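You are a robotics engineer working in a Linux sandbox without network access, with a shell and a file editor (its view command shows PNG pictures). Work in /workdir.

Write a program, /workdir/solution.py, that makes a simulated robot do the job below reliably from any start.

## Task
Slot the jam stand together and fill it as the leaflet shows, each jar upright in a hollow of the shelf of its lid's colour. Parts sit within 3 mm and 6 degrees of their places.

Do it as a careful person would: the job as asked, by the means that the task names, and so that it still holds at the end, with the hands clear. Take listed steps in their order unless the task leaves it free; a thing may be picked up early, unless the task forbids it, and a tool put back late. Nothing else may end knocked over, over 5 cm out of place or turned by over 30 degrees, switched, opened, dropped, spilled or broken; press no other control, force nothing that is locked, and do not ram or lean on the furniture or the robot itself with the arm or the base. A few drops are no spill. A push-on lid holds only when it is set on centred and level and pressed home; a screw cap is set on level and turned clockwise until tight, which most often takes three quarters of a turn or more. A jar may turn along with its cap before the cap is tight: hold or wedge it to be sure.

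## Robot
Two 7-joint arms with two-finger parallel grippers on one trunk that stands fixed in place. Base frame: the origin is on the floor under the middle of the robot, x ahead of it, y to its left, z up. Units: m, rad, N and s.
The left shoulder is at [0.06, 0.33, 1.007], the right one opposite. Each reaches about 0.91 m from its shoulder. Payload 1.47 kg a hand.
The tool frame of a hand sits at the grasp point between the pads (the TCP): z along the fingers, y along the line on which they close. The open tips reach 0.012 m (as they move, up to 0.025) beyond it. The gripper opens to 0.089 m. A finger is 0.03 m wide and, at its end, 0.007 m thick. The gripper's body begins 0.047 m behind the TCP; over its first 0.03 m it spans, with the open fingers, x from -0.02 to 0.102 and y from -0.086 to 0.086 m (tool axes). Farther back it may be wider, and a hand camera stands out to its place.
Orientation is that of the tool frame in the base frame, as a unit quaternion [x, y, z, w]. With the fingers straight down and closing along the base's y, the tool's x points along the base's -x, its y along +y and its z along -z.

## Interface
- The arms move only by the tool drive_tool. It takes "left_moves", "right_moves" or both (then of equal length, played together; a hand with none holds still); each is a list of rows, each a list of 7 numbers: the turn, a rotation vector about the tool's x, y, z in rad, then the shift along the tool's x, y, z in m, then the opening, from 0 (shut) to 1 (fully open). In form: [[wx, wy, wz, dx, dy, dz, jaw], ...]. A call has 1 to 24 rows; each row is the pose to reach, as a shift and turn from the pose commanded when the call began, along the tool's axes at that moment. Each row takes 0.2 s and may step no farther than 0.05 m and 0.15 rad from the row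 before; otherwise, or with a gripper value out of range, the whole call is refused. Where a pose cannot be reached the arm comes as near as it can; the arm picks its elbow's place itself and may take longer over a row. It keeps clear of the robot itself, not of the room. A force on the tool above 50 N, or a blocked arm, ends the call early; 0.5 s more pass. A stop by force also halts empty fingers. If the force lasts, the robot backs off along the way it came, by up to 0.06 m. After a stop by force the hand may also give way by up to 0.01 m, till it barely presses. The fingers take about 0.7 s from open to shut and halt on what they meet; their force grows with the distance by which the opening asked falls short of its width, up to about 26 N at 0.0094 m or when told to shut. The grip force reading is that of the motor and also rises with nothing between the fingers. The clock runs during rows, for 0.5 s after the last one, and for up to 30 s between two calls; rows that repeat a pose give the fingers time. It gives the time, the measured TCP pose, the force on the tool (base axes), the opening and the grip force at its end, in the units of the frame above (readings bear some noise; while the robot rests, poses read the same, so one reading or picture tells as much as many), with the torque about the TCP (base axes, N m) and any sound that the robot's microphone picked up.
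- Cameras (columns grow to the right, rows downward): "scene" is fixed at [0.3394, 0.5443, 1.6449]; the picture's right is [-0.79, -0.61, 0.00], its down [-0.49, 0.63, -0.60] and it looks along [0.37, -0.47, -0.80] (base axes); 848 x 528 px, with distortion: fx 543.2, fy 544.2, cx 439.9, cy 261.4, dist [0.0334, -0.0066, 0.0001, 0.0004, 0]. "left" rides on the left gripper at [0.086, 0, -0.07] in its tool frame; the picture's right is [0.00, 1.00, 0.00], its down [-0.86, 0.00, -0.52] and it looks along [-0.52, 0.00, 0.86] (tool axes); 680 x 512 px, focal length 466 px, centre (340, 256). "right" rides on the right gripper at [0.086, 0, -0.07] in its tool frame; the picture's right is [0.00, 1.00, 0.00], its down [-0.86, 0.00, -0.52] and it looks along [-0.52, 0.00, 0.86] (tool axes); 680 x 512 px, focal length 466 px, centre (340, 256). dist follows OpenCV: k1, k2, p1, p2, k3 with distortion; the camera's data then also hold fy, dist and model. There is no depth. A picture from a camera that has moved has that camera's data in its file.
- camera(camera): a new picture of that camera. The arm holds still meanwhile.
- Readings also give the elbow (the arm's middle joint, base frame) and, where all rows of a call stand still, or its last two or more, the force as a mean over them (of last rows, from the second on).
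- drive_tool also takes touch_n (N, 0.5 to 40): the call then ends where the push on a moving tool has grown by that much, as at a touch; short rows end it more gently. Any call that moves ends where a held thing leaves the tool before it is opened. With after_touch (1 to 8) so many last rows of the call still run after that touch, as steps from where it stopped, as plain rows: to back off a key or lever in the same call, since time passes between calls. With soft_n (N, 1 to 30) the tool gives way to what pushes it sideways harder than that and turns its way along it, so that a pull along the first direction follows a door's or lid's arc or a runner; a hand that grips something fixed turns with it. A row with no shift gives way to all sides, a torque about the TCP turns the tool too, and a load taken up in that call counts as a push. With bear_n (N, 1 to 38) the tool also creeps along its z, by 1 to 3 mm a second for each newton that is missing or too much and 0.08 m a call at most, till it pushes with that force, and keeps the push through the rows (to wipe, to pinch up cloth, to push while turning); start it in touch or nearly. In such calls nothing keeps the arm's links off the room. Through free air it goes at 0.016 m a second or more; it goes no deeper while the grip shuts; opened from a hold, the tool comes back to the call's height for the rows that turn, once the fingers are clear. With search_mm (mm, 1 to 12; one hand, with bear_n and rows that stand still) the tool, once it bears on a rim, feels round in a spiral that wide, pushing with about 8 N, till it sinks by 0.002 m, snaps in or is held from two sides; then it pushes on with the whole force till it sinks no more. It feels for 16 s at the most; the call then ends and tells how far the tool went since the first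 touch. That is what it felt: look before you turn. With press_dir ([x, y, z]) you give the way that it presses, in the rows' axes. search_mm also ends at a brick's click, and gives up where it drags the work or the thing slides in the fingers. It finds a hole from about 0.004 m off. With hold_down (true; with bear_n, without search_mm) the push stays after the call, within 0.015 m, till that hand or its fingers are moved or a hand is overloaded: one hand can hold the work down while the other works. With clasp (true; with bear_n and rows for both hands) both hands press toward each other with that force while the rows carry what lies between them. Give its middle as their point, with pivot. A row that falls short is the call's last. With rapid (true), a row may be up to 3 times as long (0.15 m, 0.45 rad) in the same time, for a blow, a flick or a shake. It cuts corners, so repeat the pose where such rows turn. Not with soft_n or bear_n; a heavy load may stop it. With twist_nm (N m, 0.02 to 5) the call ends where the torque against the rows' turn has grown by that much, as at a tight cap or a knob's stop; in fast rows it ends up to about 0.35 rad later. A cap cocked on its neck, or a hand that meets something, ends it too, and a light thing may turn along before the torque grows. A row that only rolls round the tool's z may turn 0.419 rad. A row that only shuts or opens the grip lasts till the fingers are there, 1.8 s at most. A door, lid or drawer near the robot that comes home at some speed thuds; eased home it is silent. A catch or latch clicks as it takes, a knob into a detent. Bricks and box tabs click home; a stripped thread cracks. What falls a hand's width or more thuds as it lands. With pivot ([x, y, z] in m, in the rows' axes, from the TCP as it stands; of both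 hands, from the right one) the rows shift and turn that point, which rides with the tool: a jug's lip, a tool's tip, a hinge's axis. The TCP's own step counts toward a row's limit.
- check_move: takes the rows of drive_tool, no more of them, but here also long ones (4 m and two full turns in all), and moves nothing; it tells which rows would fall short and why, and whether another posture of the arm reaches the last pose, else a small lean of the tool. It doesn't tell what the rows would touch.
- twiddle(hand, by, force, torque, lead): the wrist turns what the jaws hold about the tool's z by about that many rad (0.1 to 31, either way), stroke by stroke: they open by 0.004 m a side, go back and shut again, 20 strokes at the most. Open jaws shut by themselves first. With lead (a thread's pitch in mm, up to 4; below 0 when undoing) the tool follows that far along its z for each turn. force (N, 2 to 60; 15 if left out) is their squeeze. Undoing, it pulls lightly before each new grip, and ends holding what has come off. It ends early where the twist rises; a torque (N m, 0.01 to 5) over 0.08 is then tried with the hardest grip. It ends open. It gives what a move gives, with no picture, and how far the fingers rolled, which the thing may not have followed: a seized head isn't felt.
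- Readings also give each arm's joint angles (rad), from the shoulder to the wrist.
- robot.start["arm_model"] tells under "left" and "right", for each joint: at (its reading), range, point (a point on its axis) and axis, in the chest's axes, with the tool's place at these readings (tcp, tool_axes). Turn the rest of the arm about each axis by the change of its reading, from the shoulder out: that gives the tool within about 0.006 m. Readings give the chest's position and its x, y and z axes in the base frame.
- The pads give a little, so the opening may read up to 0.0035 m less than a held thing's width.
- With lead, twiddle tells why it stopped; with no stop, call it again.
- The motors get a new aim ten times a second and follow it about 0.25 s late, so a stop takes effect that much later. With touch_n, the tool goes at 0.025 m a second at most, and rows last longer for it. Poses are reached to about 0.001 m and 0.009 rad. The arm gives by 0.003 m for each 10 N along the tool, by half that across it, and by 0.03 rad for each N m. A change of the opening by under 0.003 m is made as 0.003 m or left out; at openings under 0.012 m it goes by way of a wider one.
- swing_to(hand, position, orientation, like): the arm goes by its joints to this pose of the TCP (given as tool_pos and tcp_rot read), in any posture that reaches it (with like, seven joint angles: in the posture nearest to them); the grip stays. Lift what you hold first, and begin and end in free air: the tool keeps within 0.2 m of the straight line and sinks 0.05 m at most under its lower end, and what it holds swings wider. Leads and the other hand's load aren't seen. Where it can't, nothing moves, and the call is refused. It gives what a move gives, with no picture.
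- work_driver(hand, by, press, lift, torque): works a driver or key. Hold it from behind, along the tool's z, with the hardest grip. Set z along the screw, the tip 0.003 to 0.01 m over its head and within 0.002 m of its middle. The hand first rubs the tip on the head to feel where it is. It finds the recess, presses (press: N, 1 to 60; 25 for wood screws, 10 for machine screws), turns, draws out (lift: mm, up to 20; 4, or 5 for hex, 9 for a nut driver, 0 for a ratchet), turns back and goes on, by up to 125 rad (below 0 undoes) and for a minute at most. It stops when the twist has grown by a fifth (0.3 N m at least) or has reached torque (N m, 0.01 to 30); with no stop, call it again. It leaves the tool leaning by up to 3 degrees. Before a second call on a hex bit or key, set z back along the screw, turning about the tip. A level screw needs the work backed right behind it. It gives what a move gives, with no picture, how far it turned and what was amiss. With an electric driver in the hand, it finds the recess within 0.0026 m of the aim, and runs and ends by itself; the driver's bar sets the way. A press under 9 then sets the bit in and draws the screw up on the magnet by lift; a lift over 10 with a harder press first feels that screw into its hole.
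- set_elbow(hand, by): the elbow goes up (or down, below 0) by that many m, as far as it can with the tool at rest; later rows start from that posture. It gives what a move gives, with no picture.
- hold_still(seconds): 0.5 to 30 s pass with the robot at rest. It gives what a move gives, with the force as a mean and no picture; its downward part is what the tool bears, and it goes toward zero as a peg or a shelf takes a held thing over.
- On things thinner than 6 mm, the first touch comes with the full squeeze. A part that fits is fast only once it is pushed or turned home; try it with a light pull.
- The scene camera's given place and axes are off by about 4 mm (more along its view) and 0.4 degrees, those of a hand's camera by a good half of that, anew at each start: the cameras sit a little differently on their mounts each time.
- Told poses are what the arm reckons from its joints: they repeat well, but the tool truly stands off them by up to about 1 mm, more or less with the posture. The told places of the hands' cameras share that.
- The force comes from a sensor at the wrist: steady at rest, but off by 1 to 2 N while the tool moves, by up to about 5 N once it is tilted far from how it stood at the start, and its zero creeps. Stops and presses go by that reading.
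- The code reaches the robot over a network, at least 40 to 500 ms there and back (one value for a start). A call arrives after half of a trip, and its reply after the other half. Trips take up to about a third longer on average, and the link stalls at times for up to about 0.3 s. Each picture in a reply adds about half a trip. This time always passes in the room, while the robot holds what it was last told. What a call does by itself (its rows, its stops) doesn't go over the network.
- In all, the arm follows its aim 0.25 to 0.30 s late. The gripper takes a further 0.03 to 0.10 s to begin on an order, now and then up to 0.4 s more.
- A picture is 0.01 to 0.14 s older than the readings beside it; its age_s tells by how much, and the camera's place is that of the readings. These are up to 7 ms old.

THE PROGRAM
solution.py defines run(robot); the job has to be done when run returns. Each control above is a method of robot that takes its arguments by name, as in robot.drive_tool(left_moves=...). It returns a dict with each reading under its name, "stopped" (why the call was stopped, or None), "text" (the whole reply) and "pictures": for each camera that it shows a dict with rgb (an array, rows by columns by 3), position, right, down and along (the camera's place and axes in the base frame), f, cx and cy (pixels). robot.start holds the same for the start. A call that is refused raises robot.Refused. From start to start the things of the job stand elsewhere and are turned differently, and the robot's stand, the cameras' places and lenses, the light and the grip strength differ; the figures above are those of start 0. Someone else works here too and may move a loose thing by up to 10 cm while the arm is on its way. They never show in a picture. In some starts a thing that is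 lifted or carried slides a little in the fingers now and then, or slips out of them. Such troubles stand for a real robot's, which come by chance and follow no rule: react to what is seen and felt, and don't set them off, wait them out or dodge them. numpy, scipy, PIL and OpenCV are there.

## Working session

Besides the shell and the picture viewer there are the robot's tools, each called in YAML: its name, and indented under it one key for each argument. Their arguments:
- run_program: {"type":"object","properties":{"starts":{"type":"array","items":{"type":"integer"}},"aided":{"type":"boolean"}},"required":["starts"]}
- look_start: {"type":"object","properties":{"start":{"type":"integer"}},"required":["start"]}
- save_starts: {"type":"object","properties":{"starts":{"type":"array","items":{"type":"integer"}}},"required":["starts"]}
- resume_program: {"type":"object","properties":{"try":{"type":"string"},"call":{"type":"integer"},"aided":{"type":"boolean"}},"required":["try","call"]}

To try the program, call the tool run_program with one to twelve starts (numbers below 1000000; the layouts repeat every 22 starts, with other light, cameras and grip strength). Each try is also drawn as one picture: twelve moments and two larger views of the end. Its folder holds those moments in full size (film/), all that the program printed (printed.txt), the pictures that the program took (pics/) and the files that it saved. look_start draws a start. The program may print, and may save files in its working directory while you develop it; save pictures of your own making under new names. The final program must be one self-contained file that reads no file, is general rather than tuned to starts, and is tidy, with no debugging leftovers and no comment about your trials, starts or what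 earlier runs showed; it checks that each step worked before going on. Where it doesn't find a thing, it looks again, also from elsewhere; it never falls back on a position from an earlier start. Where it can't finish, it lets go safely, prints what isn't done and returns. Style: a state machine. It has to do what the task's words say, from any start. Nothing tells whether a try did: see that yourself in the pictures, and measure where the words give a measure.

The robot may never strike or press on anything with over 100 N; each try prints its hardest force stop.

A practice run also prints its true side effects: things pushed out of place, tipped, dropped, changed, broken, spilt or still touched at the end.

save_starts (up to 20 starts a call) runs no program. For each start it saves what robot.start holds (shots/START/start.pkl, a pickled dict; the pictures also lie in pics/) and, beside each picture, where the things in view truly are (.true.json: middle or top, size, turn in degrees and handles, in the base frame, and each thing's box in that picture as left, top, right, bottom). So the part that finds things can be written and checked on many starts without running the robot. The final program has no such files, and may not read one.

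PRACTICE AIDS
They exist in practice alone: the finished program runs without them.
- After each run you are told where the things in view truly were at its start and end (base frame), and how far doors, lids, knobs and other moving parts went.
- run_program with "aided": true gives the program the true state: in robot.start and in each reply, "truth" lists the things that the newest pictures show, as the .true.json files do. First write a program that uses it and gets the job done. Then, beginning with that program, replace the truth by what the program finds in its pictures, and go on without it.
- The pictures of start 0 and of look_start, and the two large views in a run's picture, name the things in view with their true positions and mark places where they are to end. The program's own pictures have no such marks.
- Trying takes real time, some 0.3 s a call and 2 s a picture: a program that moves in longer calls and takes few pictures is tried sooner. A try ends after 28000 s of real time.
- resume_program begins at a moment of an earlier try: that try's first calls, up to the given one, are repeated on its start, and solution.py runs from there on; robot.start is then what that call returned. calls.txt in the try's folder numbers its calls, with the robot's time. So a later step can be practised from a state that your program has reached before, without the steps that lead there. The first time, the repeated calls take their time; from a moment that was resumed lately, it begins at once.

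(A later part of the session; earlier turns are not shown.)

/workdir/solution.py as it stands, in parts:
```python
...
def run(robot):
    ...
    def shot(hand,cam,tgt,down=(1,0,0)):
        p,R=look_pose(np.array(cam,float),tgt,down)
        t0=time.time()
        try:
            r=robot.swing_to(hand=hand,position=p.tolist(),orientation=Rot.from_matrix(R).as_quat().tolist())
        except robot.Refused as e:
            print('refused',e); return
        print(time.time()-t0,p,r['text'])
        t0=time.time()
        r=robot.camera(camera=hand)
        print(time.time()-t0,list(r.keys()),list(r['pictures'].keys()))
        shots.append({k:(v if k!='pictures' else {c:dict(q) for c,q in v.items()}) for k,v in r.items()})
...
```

View /workdir/tmp/a.png

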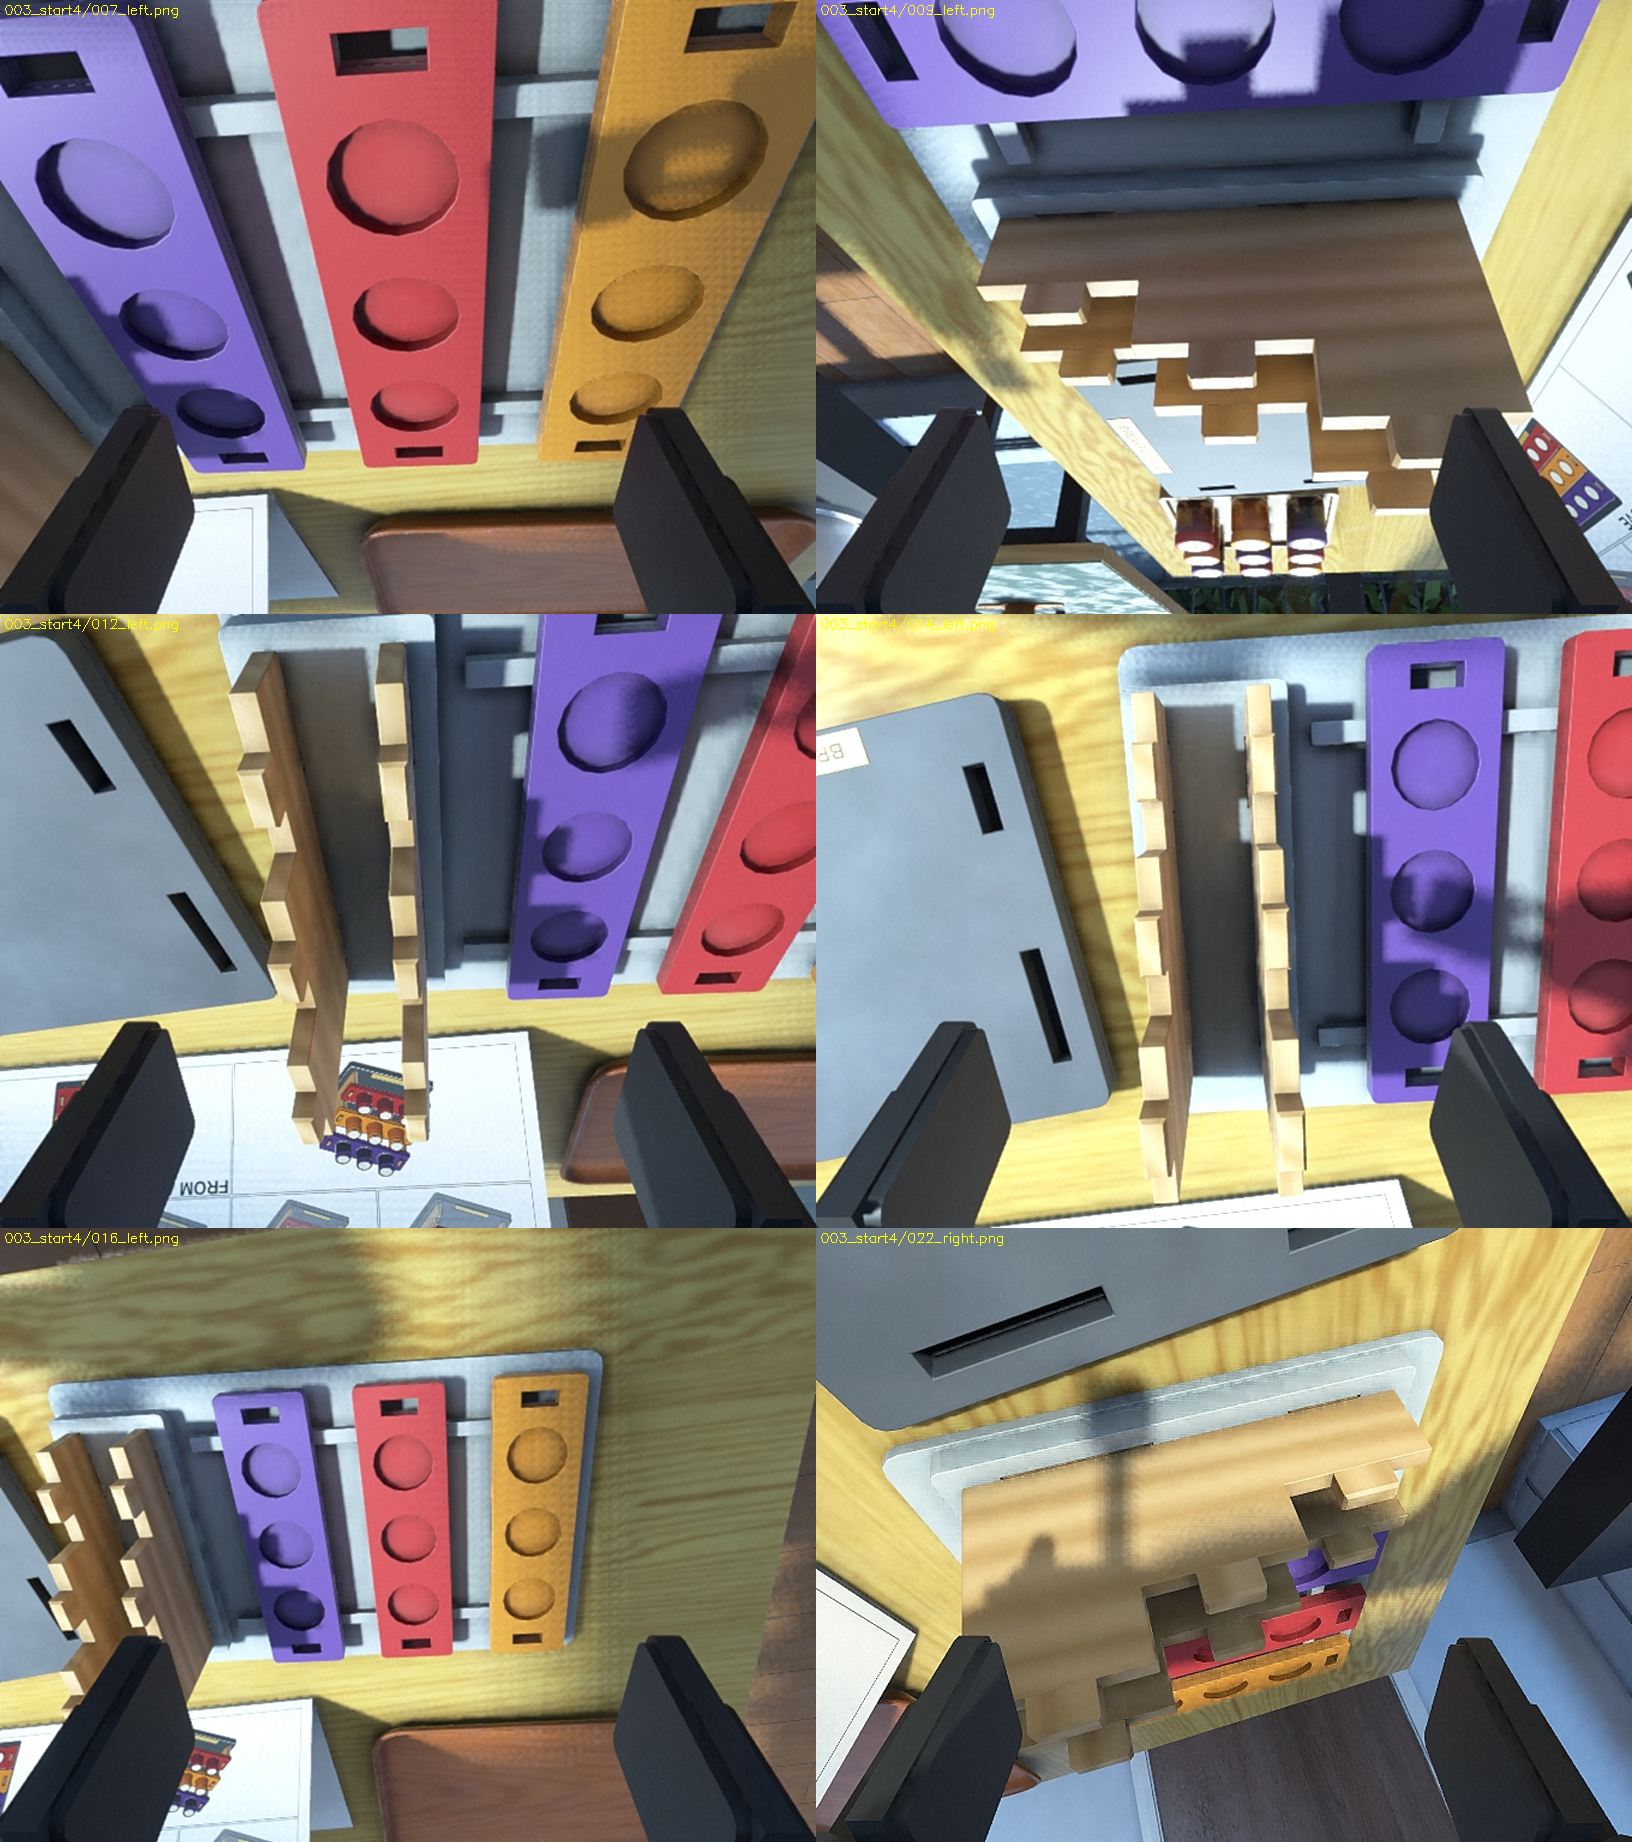

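View /workdir/tmp/b.png

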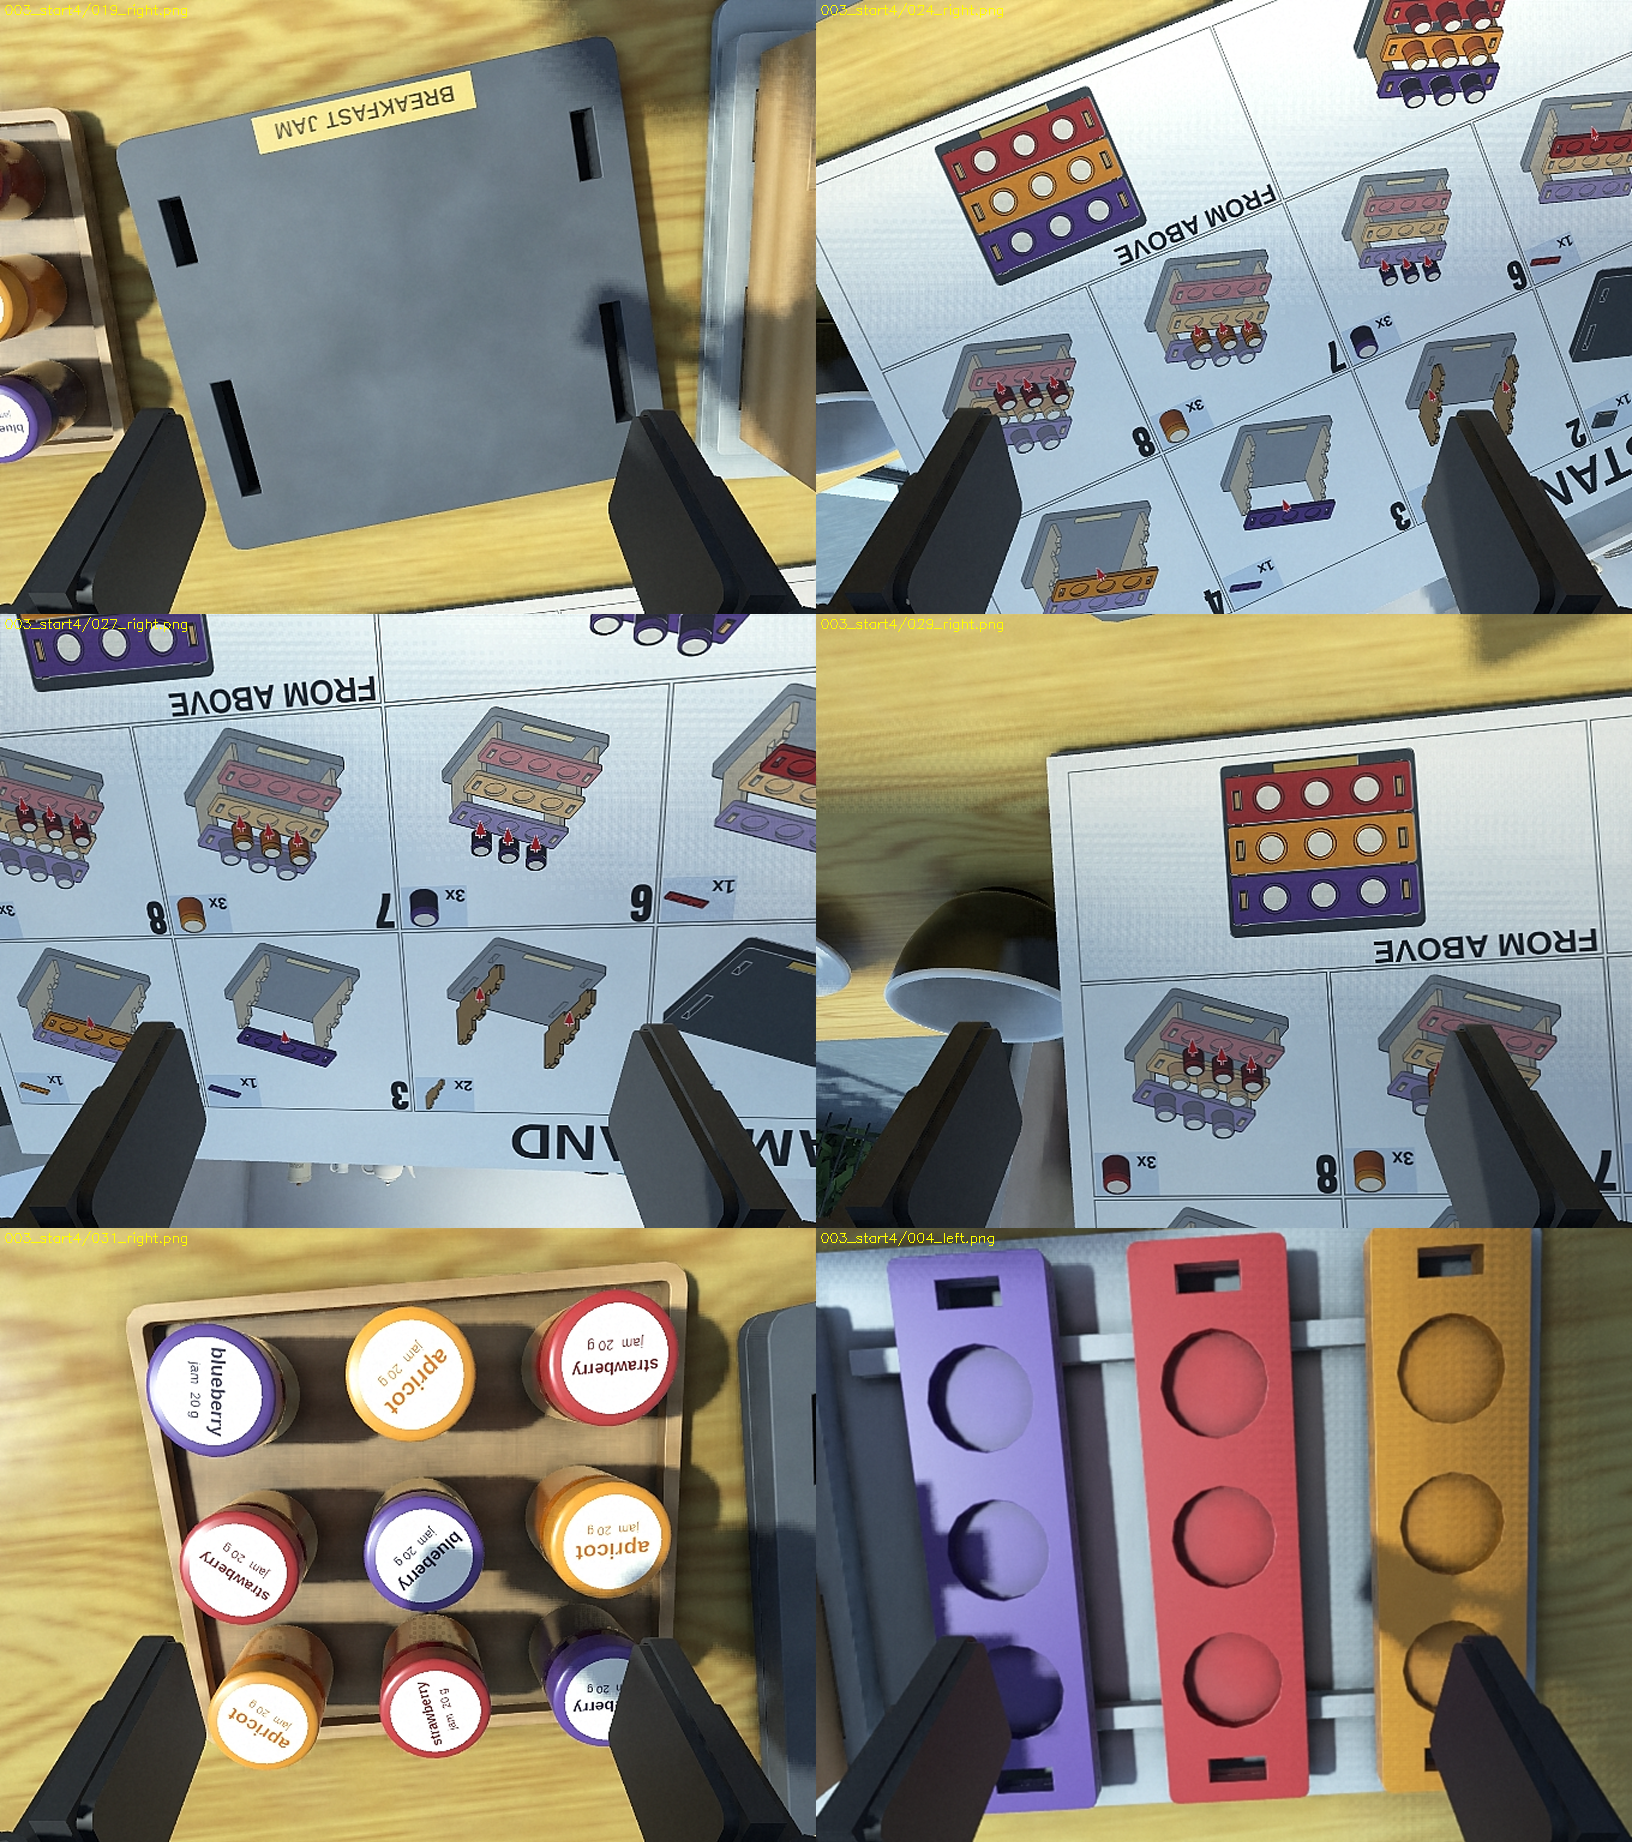

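```bash
cd /workdir; cat > util.py <<'E'
import numpy as np, cv2, json
def load(path):
    c=json.load(open(path+'.json'))
    c={k:(np.array(v) if isinstance(v,list) else v) for k,v in c.items()}
    c['rgb']=cv2.imread(path+'.png')[:,:,::-1].copy()
    return c
def proj(c,P):
    d=np.asarray(P,float)-c['position']
    x=d@c['right'];y=d@c['down'];z=d@c['along']
    x=x/z;y=y/z
    if 'dist' in c:
        k1,k2,p1,p2,k3=c['dist'];r2=x*x+y*y;k=1+k1*r2+k2*r2*r2+k3*r2**3
        x,y=x*k+2*p1*x*y+p2*(r2+2*x*x),y*k+p1*(r2+2*y*y)+2*p2*x*y
    return np.stack([c['cx']+c['f']*x,c['cy']+c.get('fy',c['f'])*y],-1)
def rect(c,o,ex,ey,xr,yr,s=4,grid=10):
    xs=np.arange(xr[0]*s,xr[1]*s)/s; ys=np.arange(yr[1]*s,yr[0]*s,-1)/s
    X,Y=np.meshgrid(xs,ys)
    P=np.array(o)+X[...,None]*1e-3*np.array(ex)+Y[...,None]*1e-3*np.array(ey)
    uv=proj(c,P).astype(np.float32)-0.5
    im=cv2.remap(c['rgb'][:,:,::-1],uv[...,0],uv[...,1],cv2.INTER_CUBIC)
    if grid:
        ov=im.copy()
        for x in range(int(np.ceil(xr[0]/grid))*grid,xr[1],grid):
            u=int((x-xr[0])*s); cv2.line(ov,(u,0),(u,im.shape[0]),(0,255,0),1)
            cv2.putText(im,str(x),(u-10,12),0,0.35,(255,255,255),1);cv2.putText(ov,str(x),(u-10,12),0,0.35,(255,255,255),1)
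        for y in range(int(np.ceil(yr[0]/grid))*grid,yr[1],grid):
            v=int((yr[1]-y)*s); cv2.line(ov,(0,v),(im.shape[1],v),(0,255,0),1)
            cv2.putText(im,str(y),(0,v+4),0,0.35,(255,255,255),1);cv2.putText(ov,str(y),(0,v+4),0,0.35,(255,255,255),1)
        im=cv2.addWeighted(im,0.75,ov,0.25,0)
    return im
def ax(deg):
    a=np.radians(deg); return np.array([np.cos(a),np.sin(a),0]),np.array([-np.sin(a),np.cos(a),0])
E
python3 - <<'E'
from util import *
P='runs/003_start4/pics/'
ex,ey=ax(-78)
a=rect(load(P+'019_right'),[0.564,-0.044,0.77],ex,ey,(-125,125),(-115,115),5)
ex,ey=ax(3)
b=rect(load(P+'004_left'),[0.523,0.335,0.773],ex,ey,(-125,125),(-40,40),5)
cv2.imwrite('tmp/a.png',np.vstack([a,b]))
ex,ey=ax(-87)
a=rect(load(P+'009_left'),np.array([0.533,0.168,0.756])-ex*0.0045,ey,[0,0,1],(-105,105),(-5,125),6)
b=rect(load(P+'022_right'),np.array([0.536,0.123,0.756])+ex*0.0045,ey,[0,0,1],(-105,105),(-5,125),6)
cv2.imwrite('tmp/b.png',np.vstack([a,b]))
E
```

```text
(no output)
```

View /workdir/tmp/a.png

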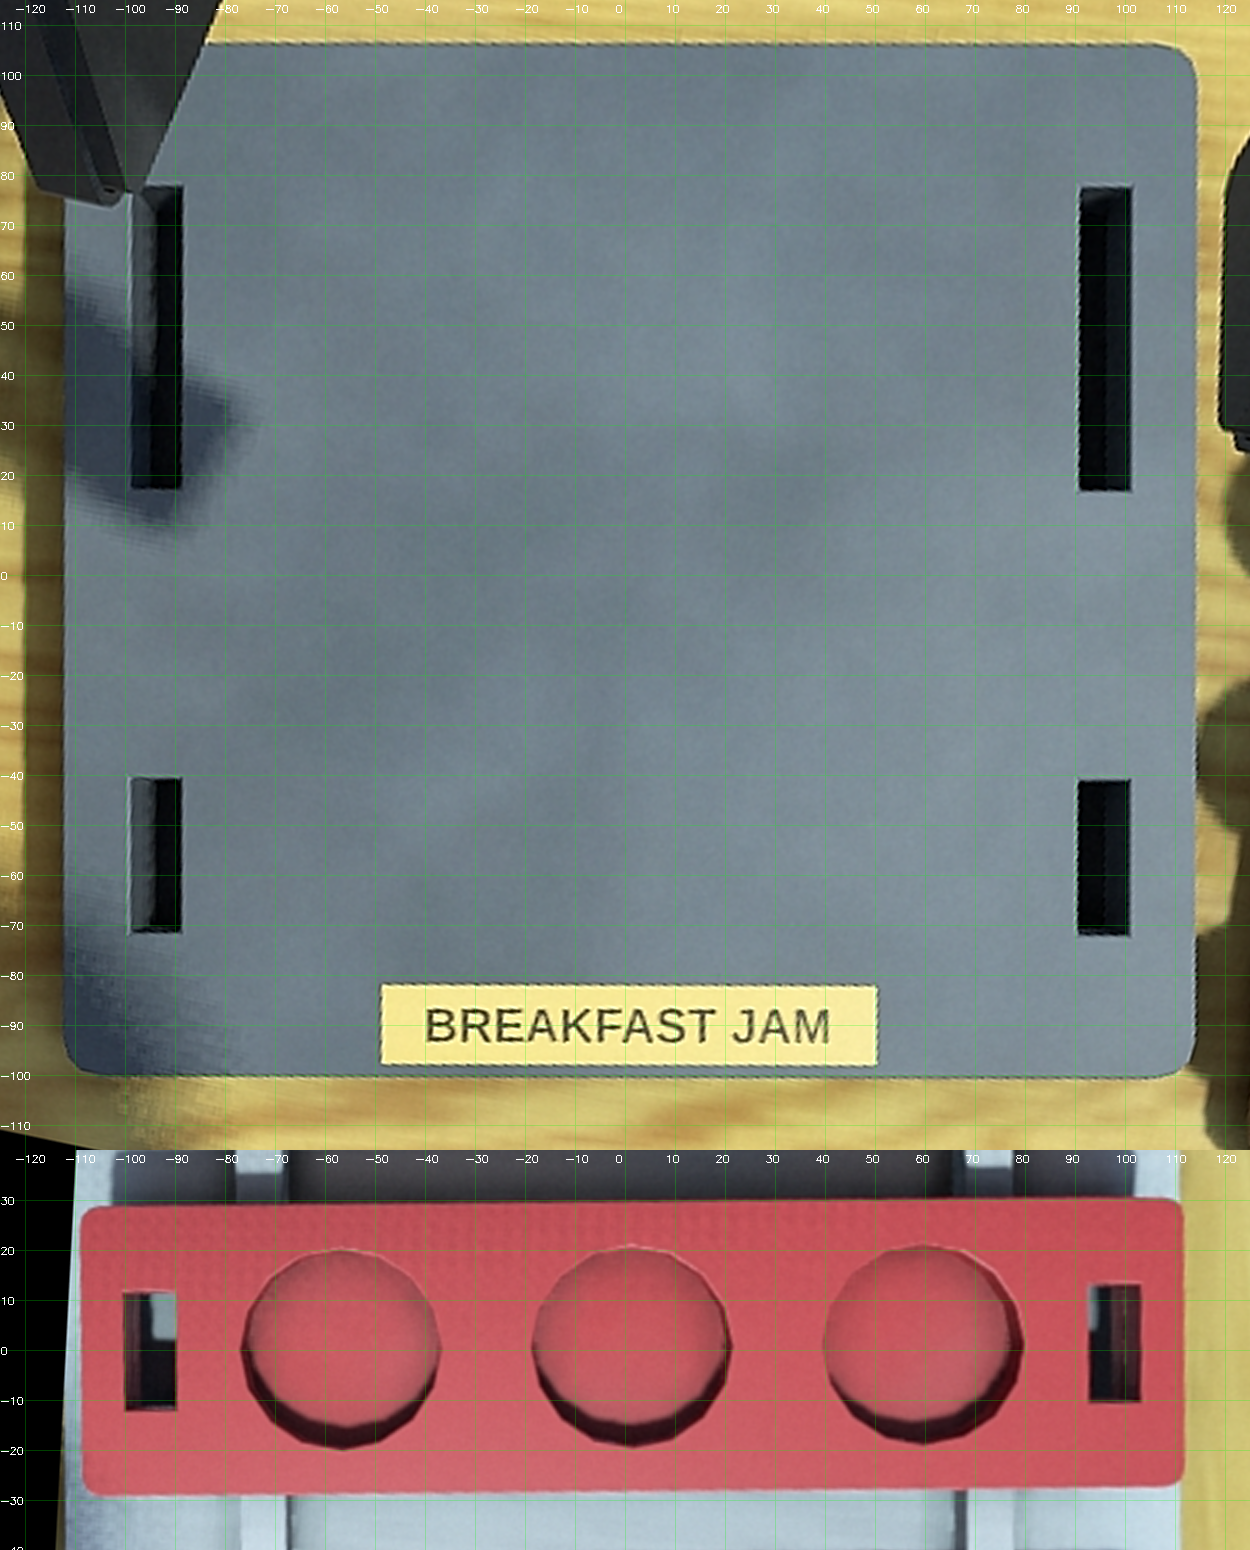

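View /workdir/tmp/b.png

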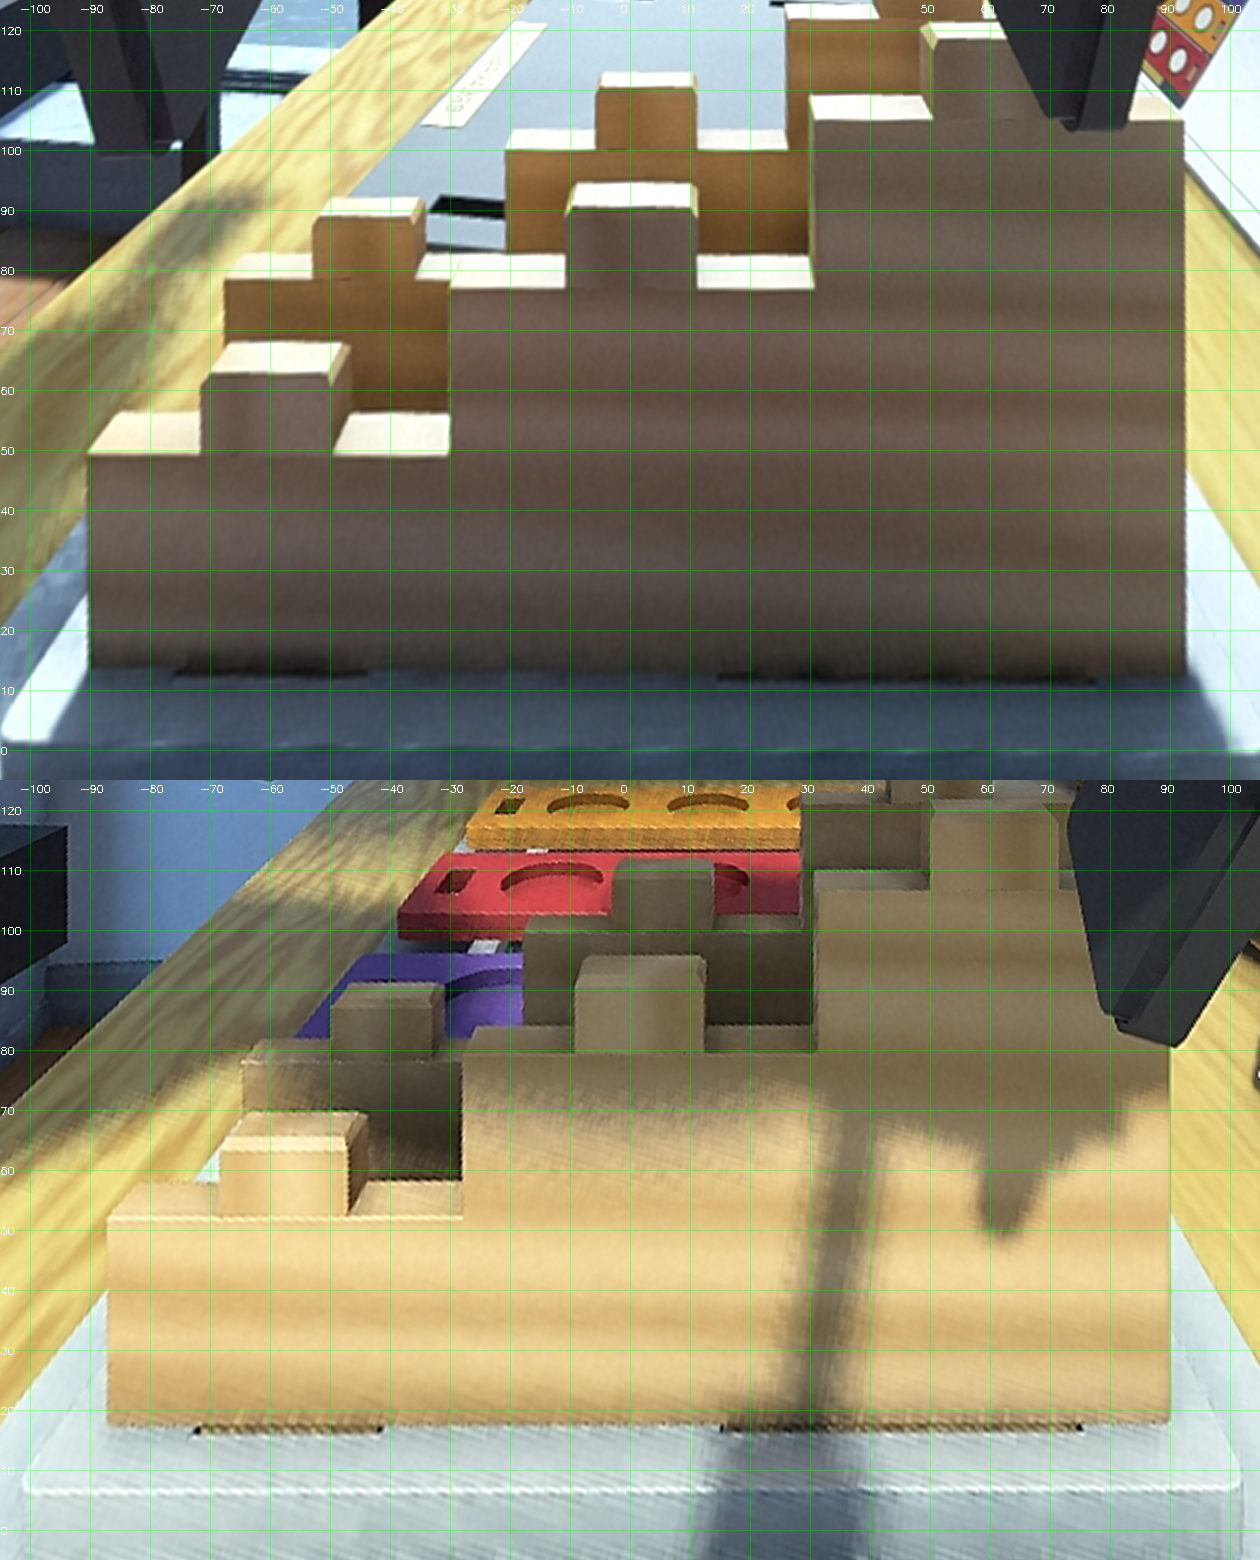

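```bash
cd /workdir; python3 - <<'E'
import pickle,numpy as np
from scipy.spatial.transform import Rotation as Rot
np.set_printoptions(precision=4,suppress=True)
for i in (0,5):
  s=pickle.load(open(f'shots/{i}/start.pkl','rb'))
  for h in ('left','right'):
    m=s['arm_model'][h]
    P=np.array(m['point']);A=np.array(m['axis']);q=np.array(m['at']);t=np.array(m['tcp']);Rt=np.array(m['tool_axes']).T
    for j in range(7):
        R=Rot.from_rotvec(-q[j]*A[j]/np.linalg.norm(A[j])).as_matrix(); p=P[j].copy()
        P[j+1:]=(P[j+1:]-p)@R.T+p; A[j+1:]=A[j+1:]@R.T; t=R@(t-p)+p; Rt=R@Rt
    print(h);print(np.hstack([P,A]));print(t,Rt.T.ravel())
E
```

```text
left
[[ 0.06    0.33    0.      0.      0.     -1.    ]
 [ 0.06    0.33    0.      0.      1.      0.    ]
 [ 0.06    0.33    0.293   0.0001 -0.     -1.    ]
 [ 0.1125  0.33    0.293   0.      1.      0.    ]
 [ 0.035   0.33    0.6355  0.0001  0.     -1.    ]
 [ 0.035   0.33    0.6355 -0.      1.      0.    ]
 [-0.0411  0.33    0.7325  0.      0.0001 -1.    ]]
[-0.0411  0.33    0.8823] [-1.     -0.     -0.      0.     -1.     -0.0001 -0.     -0.0001  1.    ]
right
[[ 0.06   -0.33    0.      0.      0.      1.    ]
 [ 0.06   -0.33    0.      0.0001  1.      0.    ]
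 [ 0.06   -0.33    0.2929 -0.      0.      1.    ]
 [ 0.1124 -0.3301  0.293   0.0001  1.      0.    ]
 [ 0.0349 -0.33    0.6355 -0.0001  0.      1.    ]
 [ 0.0349 -0.33    0.6355  0.      1.      0.    ]
 [-0.0411 -0.3301  0.7325 -0.     -0.0001  1.    ]]
[-0.0411 -0.33    0.8823] [-1.      0.     -0.     -0.     -1.     -0.0001 -0.     -0.0001  1.    ]
left
[[ 0.06    0.33    0.      0.      0.     -1.    ]
 [ 0.06    0.33    0.      0.0001  1.      0.    ]
 [ 0.06    0.33    0.293   0.0001 -0.     -1.    ]
 [ 0.1125  0.33    0.293   0.0001  1.      0.0001]
 [ 0.0349  0.33    0.6355  0.      0.     -1.    ]
 [ 0.0349  0.33    0.6355  0.0002  1.      0.    ]
 [-0.0411  0.33    0.7326  0.0001  0.0001 -1.    ]]
[-0.0411  0.3301  0.8824] [-1.      0.0002 -0.0001 -0.0002 -1.     -0.0001 -0.0001 -0.0001  1.    ]
right
[[ 0.06   -0.33    0.      0.      0.      1.    ]
 [ 0.06   -0.33    0.      0.0001  1.      0.    ]
 [ 0.06   -0.33    0.293  -0.      0.      1.    ]
 [ 0.1125 -0.33    0.293  -0.      1.     -0.    ]
 [ 0.035  -0.33    0.6356 -0.0001  0.      1.    ]
 [ 0.035  -0.33    0.6356  0.      1.      0.    ]
 [-0.041  -0.33    0.7326 -0.0001  0.0001  1.    ]]
[-0.041  -0.33    0.8824] [-1.      0.0001 -0.0001 -0.0001 -1.      0.0001 -0.0001  0.0001  1.    ]
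```

save_starts:
  starts: [22,37,44,59]

```text
shots/22: start.pkl, pics/000_scene.true.json, pics/000_right.true.json, pics/000_left.true.json
shots/37: start.pkl, pics/000_scene.true.json, pics/000_right.true.json, pics/000_left.true.json
shots/44: start.pkl, pics/000_scene.true.json, pics/000_right.true.json, pics/000_left.true.json
shots/59: start.pkl, pics/000_scene.true.json, pics/000_right.true.json, pics/000_left.true.json
```

```bash
cd /workdir; python3 - <<'E'
import json,pickle
for i in (0,22,44,15,37,59):
    T={}
    for c in ('scene','left','right'):
        for x in json.load(open(f'/workdir/shots/{i}/pics/000_{c}.true.json'))['things']:
            T[(x['name'],tuple(x['centre']))]=x
    s=pickle.load(open(f'/workdir/shots/{i}/start.pkl','rb'))
    P=s['pictures']
    print(i,'cam',P['scene']['position'],'L',s['left_tool_pos'],'R',s['right_tool_pos'],P['scene']['f'])
    print('    ',' | '.join(f"{x['name'].replace(' jar shelf','').replace('stepped ','').replace('rimmed jar ','').replace('slate ','')} {x['centre']} {x['yaw']}" for k,x in sorted(T.items()) if 'jam jar' not in x['name']))
E
cat > solution.py <<'E'
import numpy as np, time, pickle
from scipy.spatial.transform import Rotation as Rot

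def look_pose(cam_pos, target, up_hint):
    a=np.array(target,float)-cam_pos; a/=np.linalg.norm(a)
    d=np.array(up_hint,float); d-=a*(d@a); d/=np.linalg.norm(d)
    r=np.cross(d,a)
    C=np.array([r,d,a]).T
    Ct=np.array([[0,1,0],[-0.856,0,-0.517],[-0.517,0,0.856]]).T
    R=Rot.from_matrix(C@Ct.T).as_matrix()
    return np.array(cam_pos)-R@np.array([0.086,0,-0.07]),R
def down(yaw):
    return Rot.from_euler('z',yaw,degrees=True).as_matrix()@np.diag([-1.,1,-1])
def run(robot):
    st=robot.start
    T={}
    for t in st['truth']: T.setdefault(t['name'],[]).append(t)
    shots=[]; last=[st]
    def swing(hand,p,R):
        try: last[0]=robot.swing_to(hand=hand,position=list(map(float,p)),orientation=Rot.from_matrix(R).as_quat().tolist())
        except robot.Refused as e: print('refused',e)
    def pic(c):
        r=robot.camera(camera=c); print(r['text'])
        shots.append(({k:v for k,v in last[0].items() if k!='pictures'},dict(r['pictures'][c])))
    def shot(hand,cam,tgt,dn=(0,0,1)):
        swing(hand,*look_pose(np.array(cam,float),tgt,dn)); pic(hand)
    def jaw(j):
        last[0]=robot.drive_tool(left_moves=[[0,0,0,0,0,0,j]]*5); print(last[0]['left_gripper_width'])
    p=np.array([0.42,0.10,1.0])
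    swing('left',p,down(90))
    shot('right',p+[0,-0.33,0.1],p+[0,0,0.08]) 
    swing('left',p,down(0)); pic('right')
    swing('left',p,down(-90)); pic('right')
    shot('right',p+[0,-0.2,0.04],p+[0,0,0.03])
    for j in (0.72,0.5,0.25,0.1,0.0):
        jaw(j); pic('right'); 
    pic('left')
    jaw(0.5)
    swing('left',p,down(0)); pic('right')
    pickle.dump(shots,open('shots.pkl','wb'))
    swing('right',[0.4,-0.4,1.05],down(0))
    jaw(0.0)
    f=np.array(T['slate foot'][0]['centre'])
    def move(d,**k):
        R=Rot.from_quat(last[0]['left_tcp_rot']).as_matrix(); d=R.T@np.array(d)
        n=k.pop('n',10)
        last[0]=robot.drive_tool(left_moves=[[0,0,0,*(d*(i+1)/n),0] for i in range(n)],**k); r=last[0]
        print(r['stopped'],r['left_tool_pos'],r['left_force'],r['text'][:300])
    swing('left',f+[0,0,0.1],down(0))
    move([0,0,-0.1],touch_n=3)
    move([0,0,0.1])
    swing('left',f+[0.135,0.03,0.1],down(0))
    move([0,0,-0.07]); 
    move([0,0,-0.05],touch_n=3)
    move([0,0,0.005])
    move([-0.04,0,0]);
    move([-0.04,0,0]);move([-0.02,0,0]);
    move([0.01,0,0.1]);
E
```

```text
0 cam [0.3394 0.5443 1.6449] L [0.3754, 0.1108, 1.0848] R [0.4952, -0.3395, 1.0299] 543.2
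     orange [0.754, 0.416, 0.768] -9.0 | purple [0.727, 0.242, 0.768] -9.0 | red [0.741, 0.329, 0.768] -9.0 | board [0.682, -0.326, 0.756] -94.0 | foot [0.741, -0.071, 0.76] -13.0 | side [0.709, 0.119, 0.815] -99.0 | side [0.715, 0.163, 0.815] -99.0
22 cam [0.2569 0.6188 1.5395] L [0.3743, 0.1126, 1.0882] R [0.5074, -0.3021, 0.9984] 581.3
     orange [0.754, 0.416, 0.768] -9.0 | purple [0.727, 0.242, 0.768] -9.0 | red [0.741, 0.329, 0.768] -9.0 | board [0.682, -0.326, 0.756] -94.0 | foot [0.741, -0.071, 0.76] -13.0 | side [0.709, 0.119, 0.815] -99.0 | side [0.715, 0.163, 0.815] -99.0
44 cam [ 0.3525 -0.5704  1.5592] L [0.5399, 0.0854, 1.0367] R [0.4398, -0.2687, 1.096] 560.7
     orange [0.754, 0.416, 0.768] -9.0 | purple [0.727, 0.242, 0.768] -9.0 | red [0.741, 0.329, 0.768] -9.0 | ribbed parts board [0.733, 0.28, 0.759] -99.0 | foot [0.741, -0.071, 0.76] -13.0 | side [0.709, 0.119, 0.815] -99.0 | side [0.715, 0.163, 0.815] -99.0
15 cam [0.7724 0.4476 1.4156] L [0.3878, -0.0528, 1.1019] R [0.366, -0.4871, 1.102] 535.5
     orange [0.866, -0.047, 0.768] -41.0 | purple [0.752, -0.18, 0.768] -41.0 | red [0.809, -0.113, 0.768] -41.0 | board [0.418, -0.618, 0.756] -121.0 | foot [0.605, -0.444, 0.76] -120.0 | side [0.671, -0.275, 0.815] -131.0 | side [0.7, -0.241, 0.815] -131.0
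37 cam [0.5207 0.6645 1.6158] L [0.4479, 0.4294, 1.1016] R [0.4432, -0.47, 1.0115] 718.0
     orange [0.866, -0.047, 0.768] -41.0 | purple [0.752, -0.18, 0.768] -41.0 | red [0.809, -0.113, 0.768] -41.0 | board [0.418, -0.618, 0.756] -121.0 | foot [0.605, -0.444, 0.76] -120.0 | side [0.671, -0.275, 0.815] -131.0 | side [0.7, -0.241, 0.815] -131.0
59 cam [0.6815 0.3383 1.5781] L [0.3883, -0.0549, 1.0553] R [0.3803, -0.5157, 1.0842] 511.2
     orange [0.866, -0.047, 0.768] -41.0 | purple [0.752, -0.18, 0.768] -41.0 | red [0.809, -0.113, 0.768] -41.0 | board [0.418, -0.618, 0.756] -121.0 | foot [0.605, -0.444, 0.76] -120.0 | side [0.671, -0.275, 0.815] -131.0 | side [0.7, -0.241, 0.815] -131.0
```

run_program:
  starts: [4]
  aided: true

```text
start 4: the program ran to its end; ended at 64 s after 36 calls; force stops 0; side effects: none; picture: runs/005_start4/film.png
truly, at the start (base frame, m): slate foot middle [0.564, -0.044, 0.76], turned -78.0 degrees; stepped side middle [0.533, 0.168, 0.815], turned -87.0 degrees; stepped side middle [0.536, 0.123, 0.815], turned -87.0 degrees; red jar shelf middle [0.523, 0.335, 0.768], turned 3.0 degrees; red jam jar middle [0.503, -0.236, 0.776], turned -85.0 degrees; red jam jar middle [0.566, -0.347, 0.776], turned -125.0 degrees; red jam jar middle [0.615, -0.284, 0.776], turned -165.0 degrees; orange jar shelf middle [0.518, 0.423, 0.768], turned 3.0 degrees; orange jam jar middle [0.508, -0.294, 0.776], turned -45.0 degrees; orange jam jar middle [0.556, -0.231, 0.776], turned -85.0 degrees; orange jam jar middle [0.62, -0.342, 0.776], turned -125.0 degrees; purple jar shelf middle [0.529, 0.248, 0.768], turned 3.0 degrees; purple jam jar middle [0.513, -0.351, 0.776], turned -5.0 degrees; purple jam jar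 middle [0.561, -0.289, 0.776], turned -45.0 degrees; purple jam jar middle [0.61, -0.227, 0.776], turned -85.0 degrees; ribbed parts board middle [0.526, 0.286, 0.759], turned -87.0 degrees
truly, at the end (base frame, m): slate foot middle [0.564, -0.044, 0.76], turned -78.0 degrees; stepped side middle [0.533, 0.168, 0.815], turned -87.0 degrees; stepped side middle [0.536, 0.123, 0.815], turned -87.0 degrees; red jar shelf middle [0.523, 0.335, 0.768], turned 3.0 degrees; red jam jar middle [0.503, -0.236, 0.776], turned -85.0 degrees; red jam jar middle [0.566, -0.347, 0.776], turned -125.0 degrees; red jam jar middle [0.615, -0.284, 0.776], turned -165.0 degrees; orange jar shelf middle [0.518, 0.423, 0.768], turned 3.0 degrees; orange jam jar middle [0.508, -0.294, 0.776], turned -45.0 degrees; orange jam jar middle [0.556, -0.231, 0.776], turned -85.0 degrees; orange jam jar middle [0.62, -0.342, 0.776], turned -125.0 degrees; purple jar shelf middle [0.529, 0.248, 0.768], turned 3.0 degrees; purple jam jar middle [0.513, -0.351, 0.776], turned -5.0 degrees; purple jam jar middle [0.561, -0.289, 0.776], turned -45.0 degrees; purple jam jar middle [0.61, -0.227, 0.776], turned -85.0 degrees; rimmed jar board middle [0.561, -0.289, 0.756], turned -85.0 degrees
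242]
left_tcp_rot: [0.0, 1.0, 0.0, 0.003]
left_force: [0.1, 0.3, 0.0]
left_moment: [-0.06, 0.01, 0.0]
left_gripper_width: 0.0
left_finger_force: 22.3
left_joint angles: [0.386, 0.707, 0.335, 1.492, -0.264, 0.981, -2.349]
left_elbow: [0.2651, 0.2281, 1.
stopped in row 8 (left hand): the force on the tool changed by as much as was asked; the commanded pose now lies on the row's line, as far along as the tool got [0.5636, -0.0437, 0.7942] [-0.1, 0.7, 1.0] clock: 50.9
left_tool_pos: [0.5636, -0.0437, 0.7942]
left_tcp_rot: [0.0, 1.0, 0.0, 0.002]
left_force: [-0.1, 0.7, 1.0]
left_moment: [-0.04, 0.04, 0.01]
left_gripper_width: 0.0
left_finger_force: 22.9
left_joint angles: [0.389, 0.754, 0.326, 1.506, -0.281, 0.925, -2.339]
left_elbow: [0.273, 0.2251, 1
None [0.5637, -0.0441, 0.7988] [0.1, 0.2, -0.1] clock: 53.5
left_tool_pos: [0.5637, -0.0441, 0.7988]
left_tcp_rot: [0.0, 1.0, 0.0, 0.003]
left_force: [0.1, 0.2, -0.1]
left_moment: [-0.04, 0.02, 0.01]
left_gripper_width: 0.0
left_finger_force: 22.3
left_joint angles: [0.387, 0.745, 0.33, 1.506, -0.279, 0.932, -2.34]
left_elbow: [0.2708, 0.2249, 1.
None [0.5232, -0.0434, 0.7997] [0.5, 0.5, 0.0] clock: 56.1
left_tool_pos: [0.5232, -0.0434, 0.7997]
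left_tcp_rot: [0.0, 1.0, 0.0, 0.003]
left_force: [0.5, 0.5, 0.0]
left_moment: [-0.06, 0.07, 0.01]
left_gripper_width: 0.0
left_finger_force: 22.4
left_joint angles: [0.386, 0.642, 0.349, 1.682, -0.278, 0.86, -2.288]
left_elbow: [0.2529, 0.2319, 1.
None [0.4832, -0.0445, 0.7998] [0.1, 0.5, 0.0] clock: 58.7
left_tool_pos: [0.4832, -0.0445, 0.7998]
left_tcp_rot: [0.0, 1.0, 0.0, 0.003]
left_force: [0.1, 0.5, 0.0]
left_moment: [-0.08, 0.02, 0.0]
left_gripper_width: 0.0
left_finger_force: 22.4
left_joint angles: [0.393, 0.557, 0.372, 1.829, -0.274, 0.801, -2.236]
left_elbow: [0.234, 0.237, 1.23
None [0.4634, -0.0442, 0.7997] [0.0, 0.0, -0.2] clock: 61.2
left_tool_pos: [0.4634, -0.0442, 0.7997]
left_tcp_rot: [0.0, 1.0, 0.0, 0.003]
left_force: [0.0, 0.0, -0.2]
left_moment: [0.0, 0.0, 0.01]
left_gripper_width: 0.0
left_finger_force: 22.2
left_joint angles: [0.396, 0.515, 0.384, 1.899, -0.272, 0.773, -2.21]
left_elbow: [0.2251, 0.2399, 1.23
None [0.4737, -0.0439, 0.8997] [0.2, 0.3, 0.0] clock: 63.8
left_tool_pos: [0.4737, -0.0439, 0.8997]
left_tcp_rot: [0.0, 1.0, 0.0, 0.003]
left_force: [0.2, 0.3, 0.0]
left_moment: [-0.05, 0.03, 0.01]
left_gripper_width: 0.0
left_finger_force: 22.2
left_joint angles: [0.351, 0.382, 0.44, 1.782, -0.19, 1.014, -2.278]
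left_elbow: [0.1959, 0.256, 1.26
```

```bash
cd /workdir; grep -n refused runs/005_start4/printed.txt; grep -n "^stopped" runs/005_start4/printed.txt; python3 - <<'E'
import pickle
from util import *
from scipy.spatial.transform import Rotation as Rot
S=pickle.load(open('runs/005_start4/shots.pkl','rb'))
out=[]
def r(i,axis,xr,yr,s):
    rd,c=S[i]; R=Rot.from_quat(rd['left_tcp_rot']).as_matrix(); p=np.array(rd['left_tool_pos'])
    im=rect(c,p,R[:,axis],-R[:,2],xr,yr,s,10 if s>3 else 20); cv2.putText(im,f"{i} w={rd['left_gripper_width']}",(30,40),0,0.6,(0,0,255),2); return im
cv2.imwrite('tmp/a.png',np.hstack([r(0,1,(-110,110),(-40,260),2.5),r(1,0,(-100,140),(-40,260),2.5),r(2,1,(-110,110),(-40,260),2.5)]))
ims=[r(i,1,(-85,85),(-35,100),4) for i in (3,4,5,6,7)]+[r(10,0,(-60,110),(-35,100),4)]
cv2.imwrite('tmp/b.png',np.vstack([np.hstack(ims[j:j+2]) for j in (0,2,4)]))
E
```

```text
37:refused it found no way there; nothing moved
19:stopped in row 8 (left hand): the force on the tool changed by as much as was asked; the commanded pose now lies on the row's line, as far along as the tool got [0.564, -0.044, 0.7942] [0.2, 0.1, 0.7] clock: 43.5
47:stopped in row 8 (left hand): the force on the tool changed by as much as was asked; the commanded pose now lies on the row's line, as far along as the tool got [0.5636, -0.0437, 0.7942] [-0.1, 0.7, 1.0] clock: 50.9
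```

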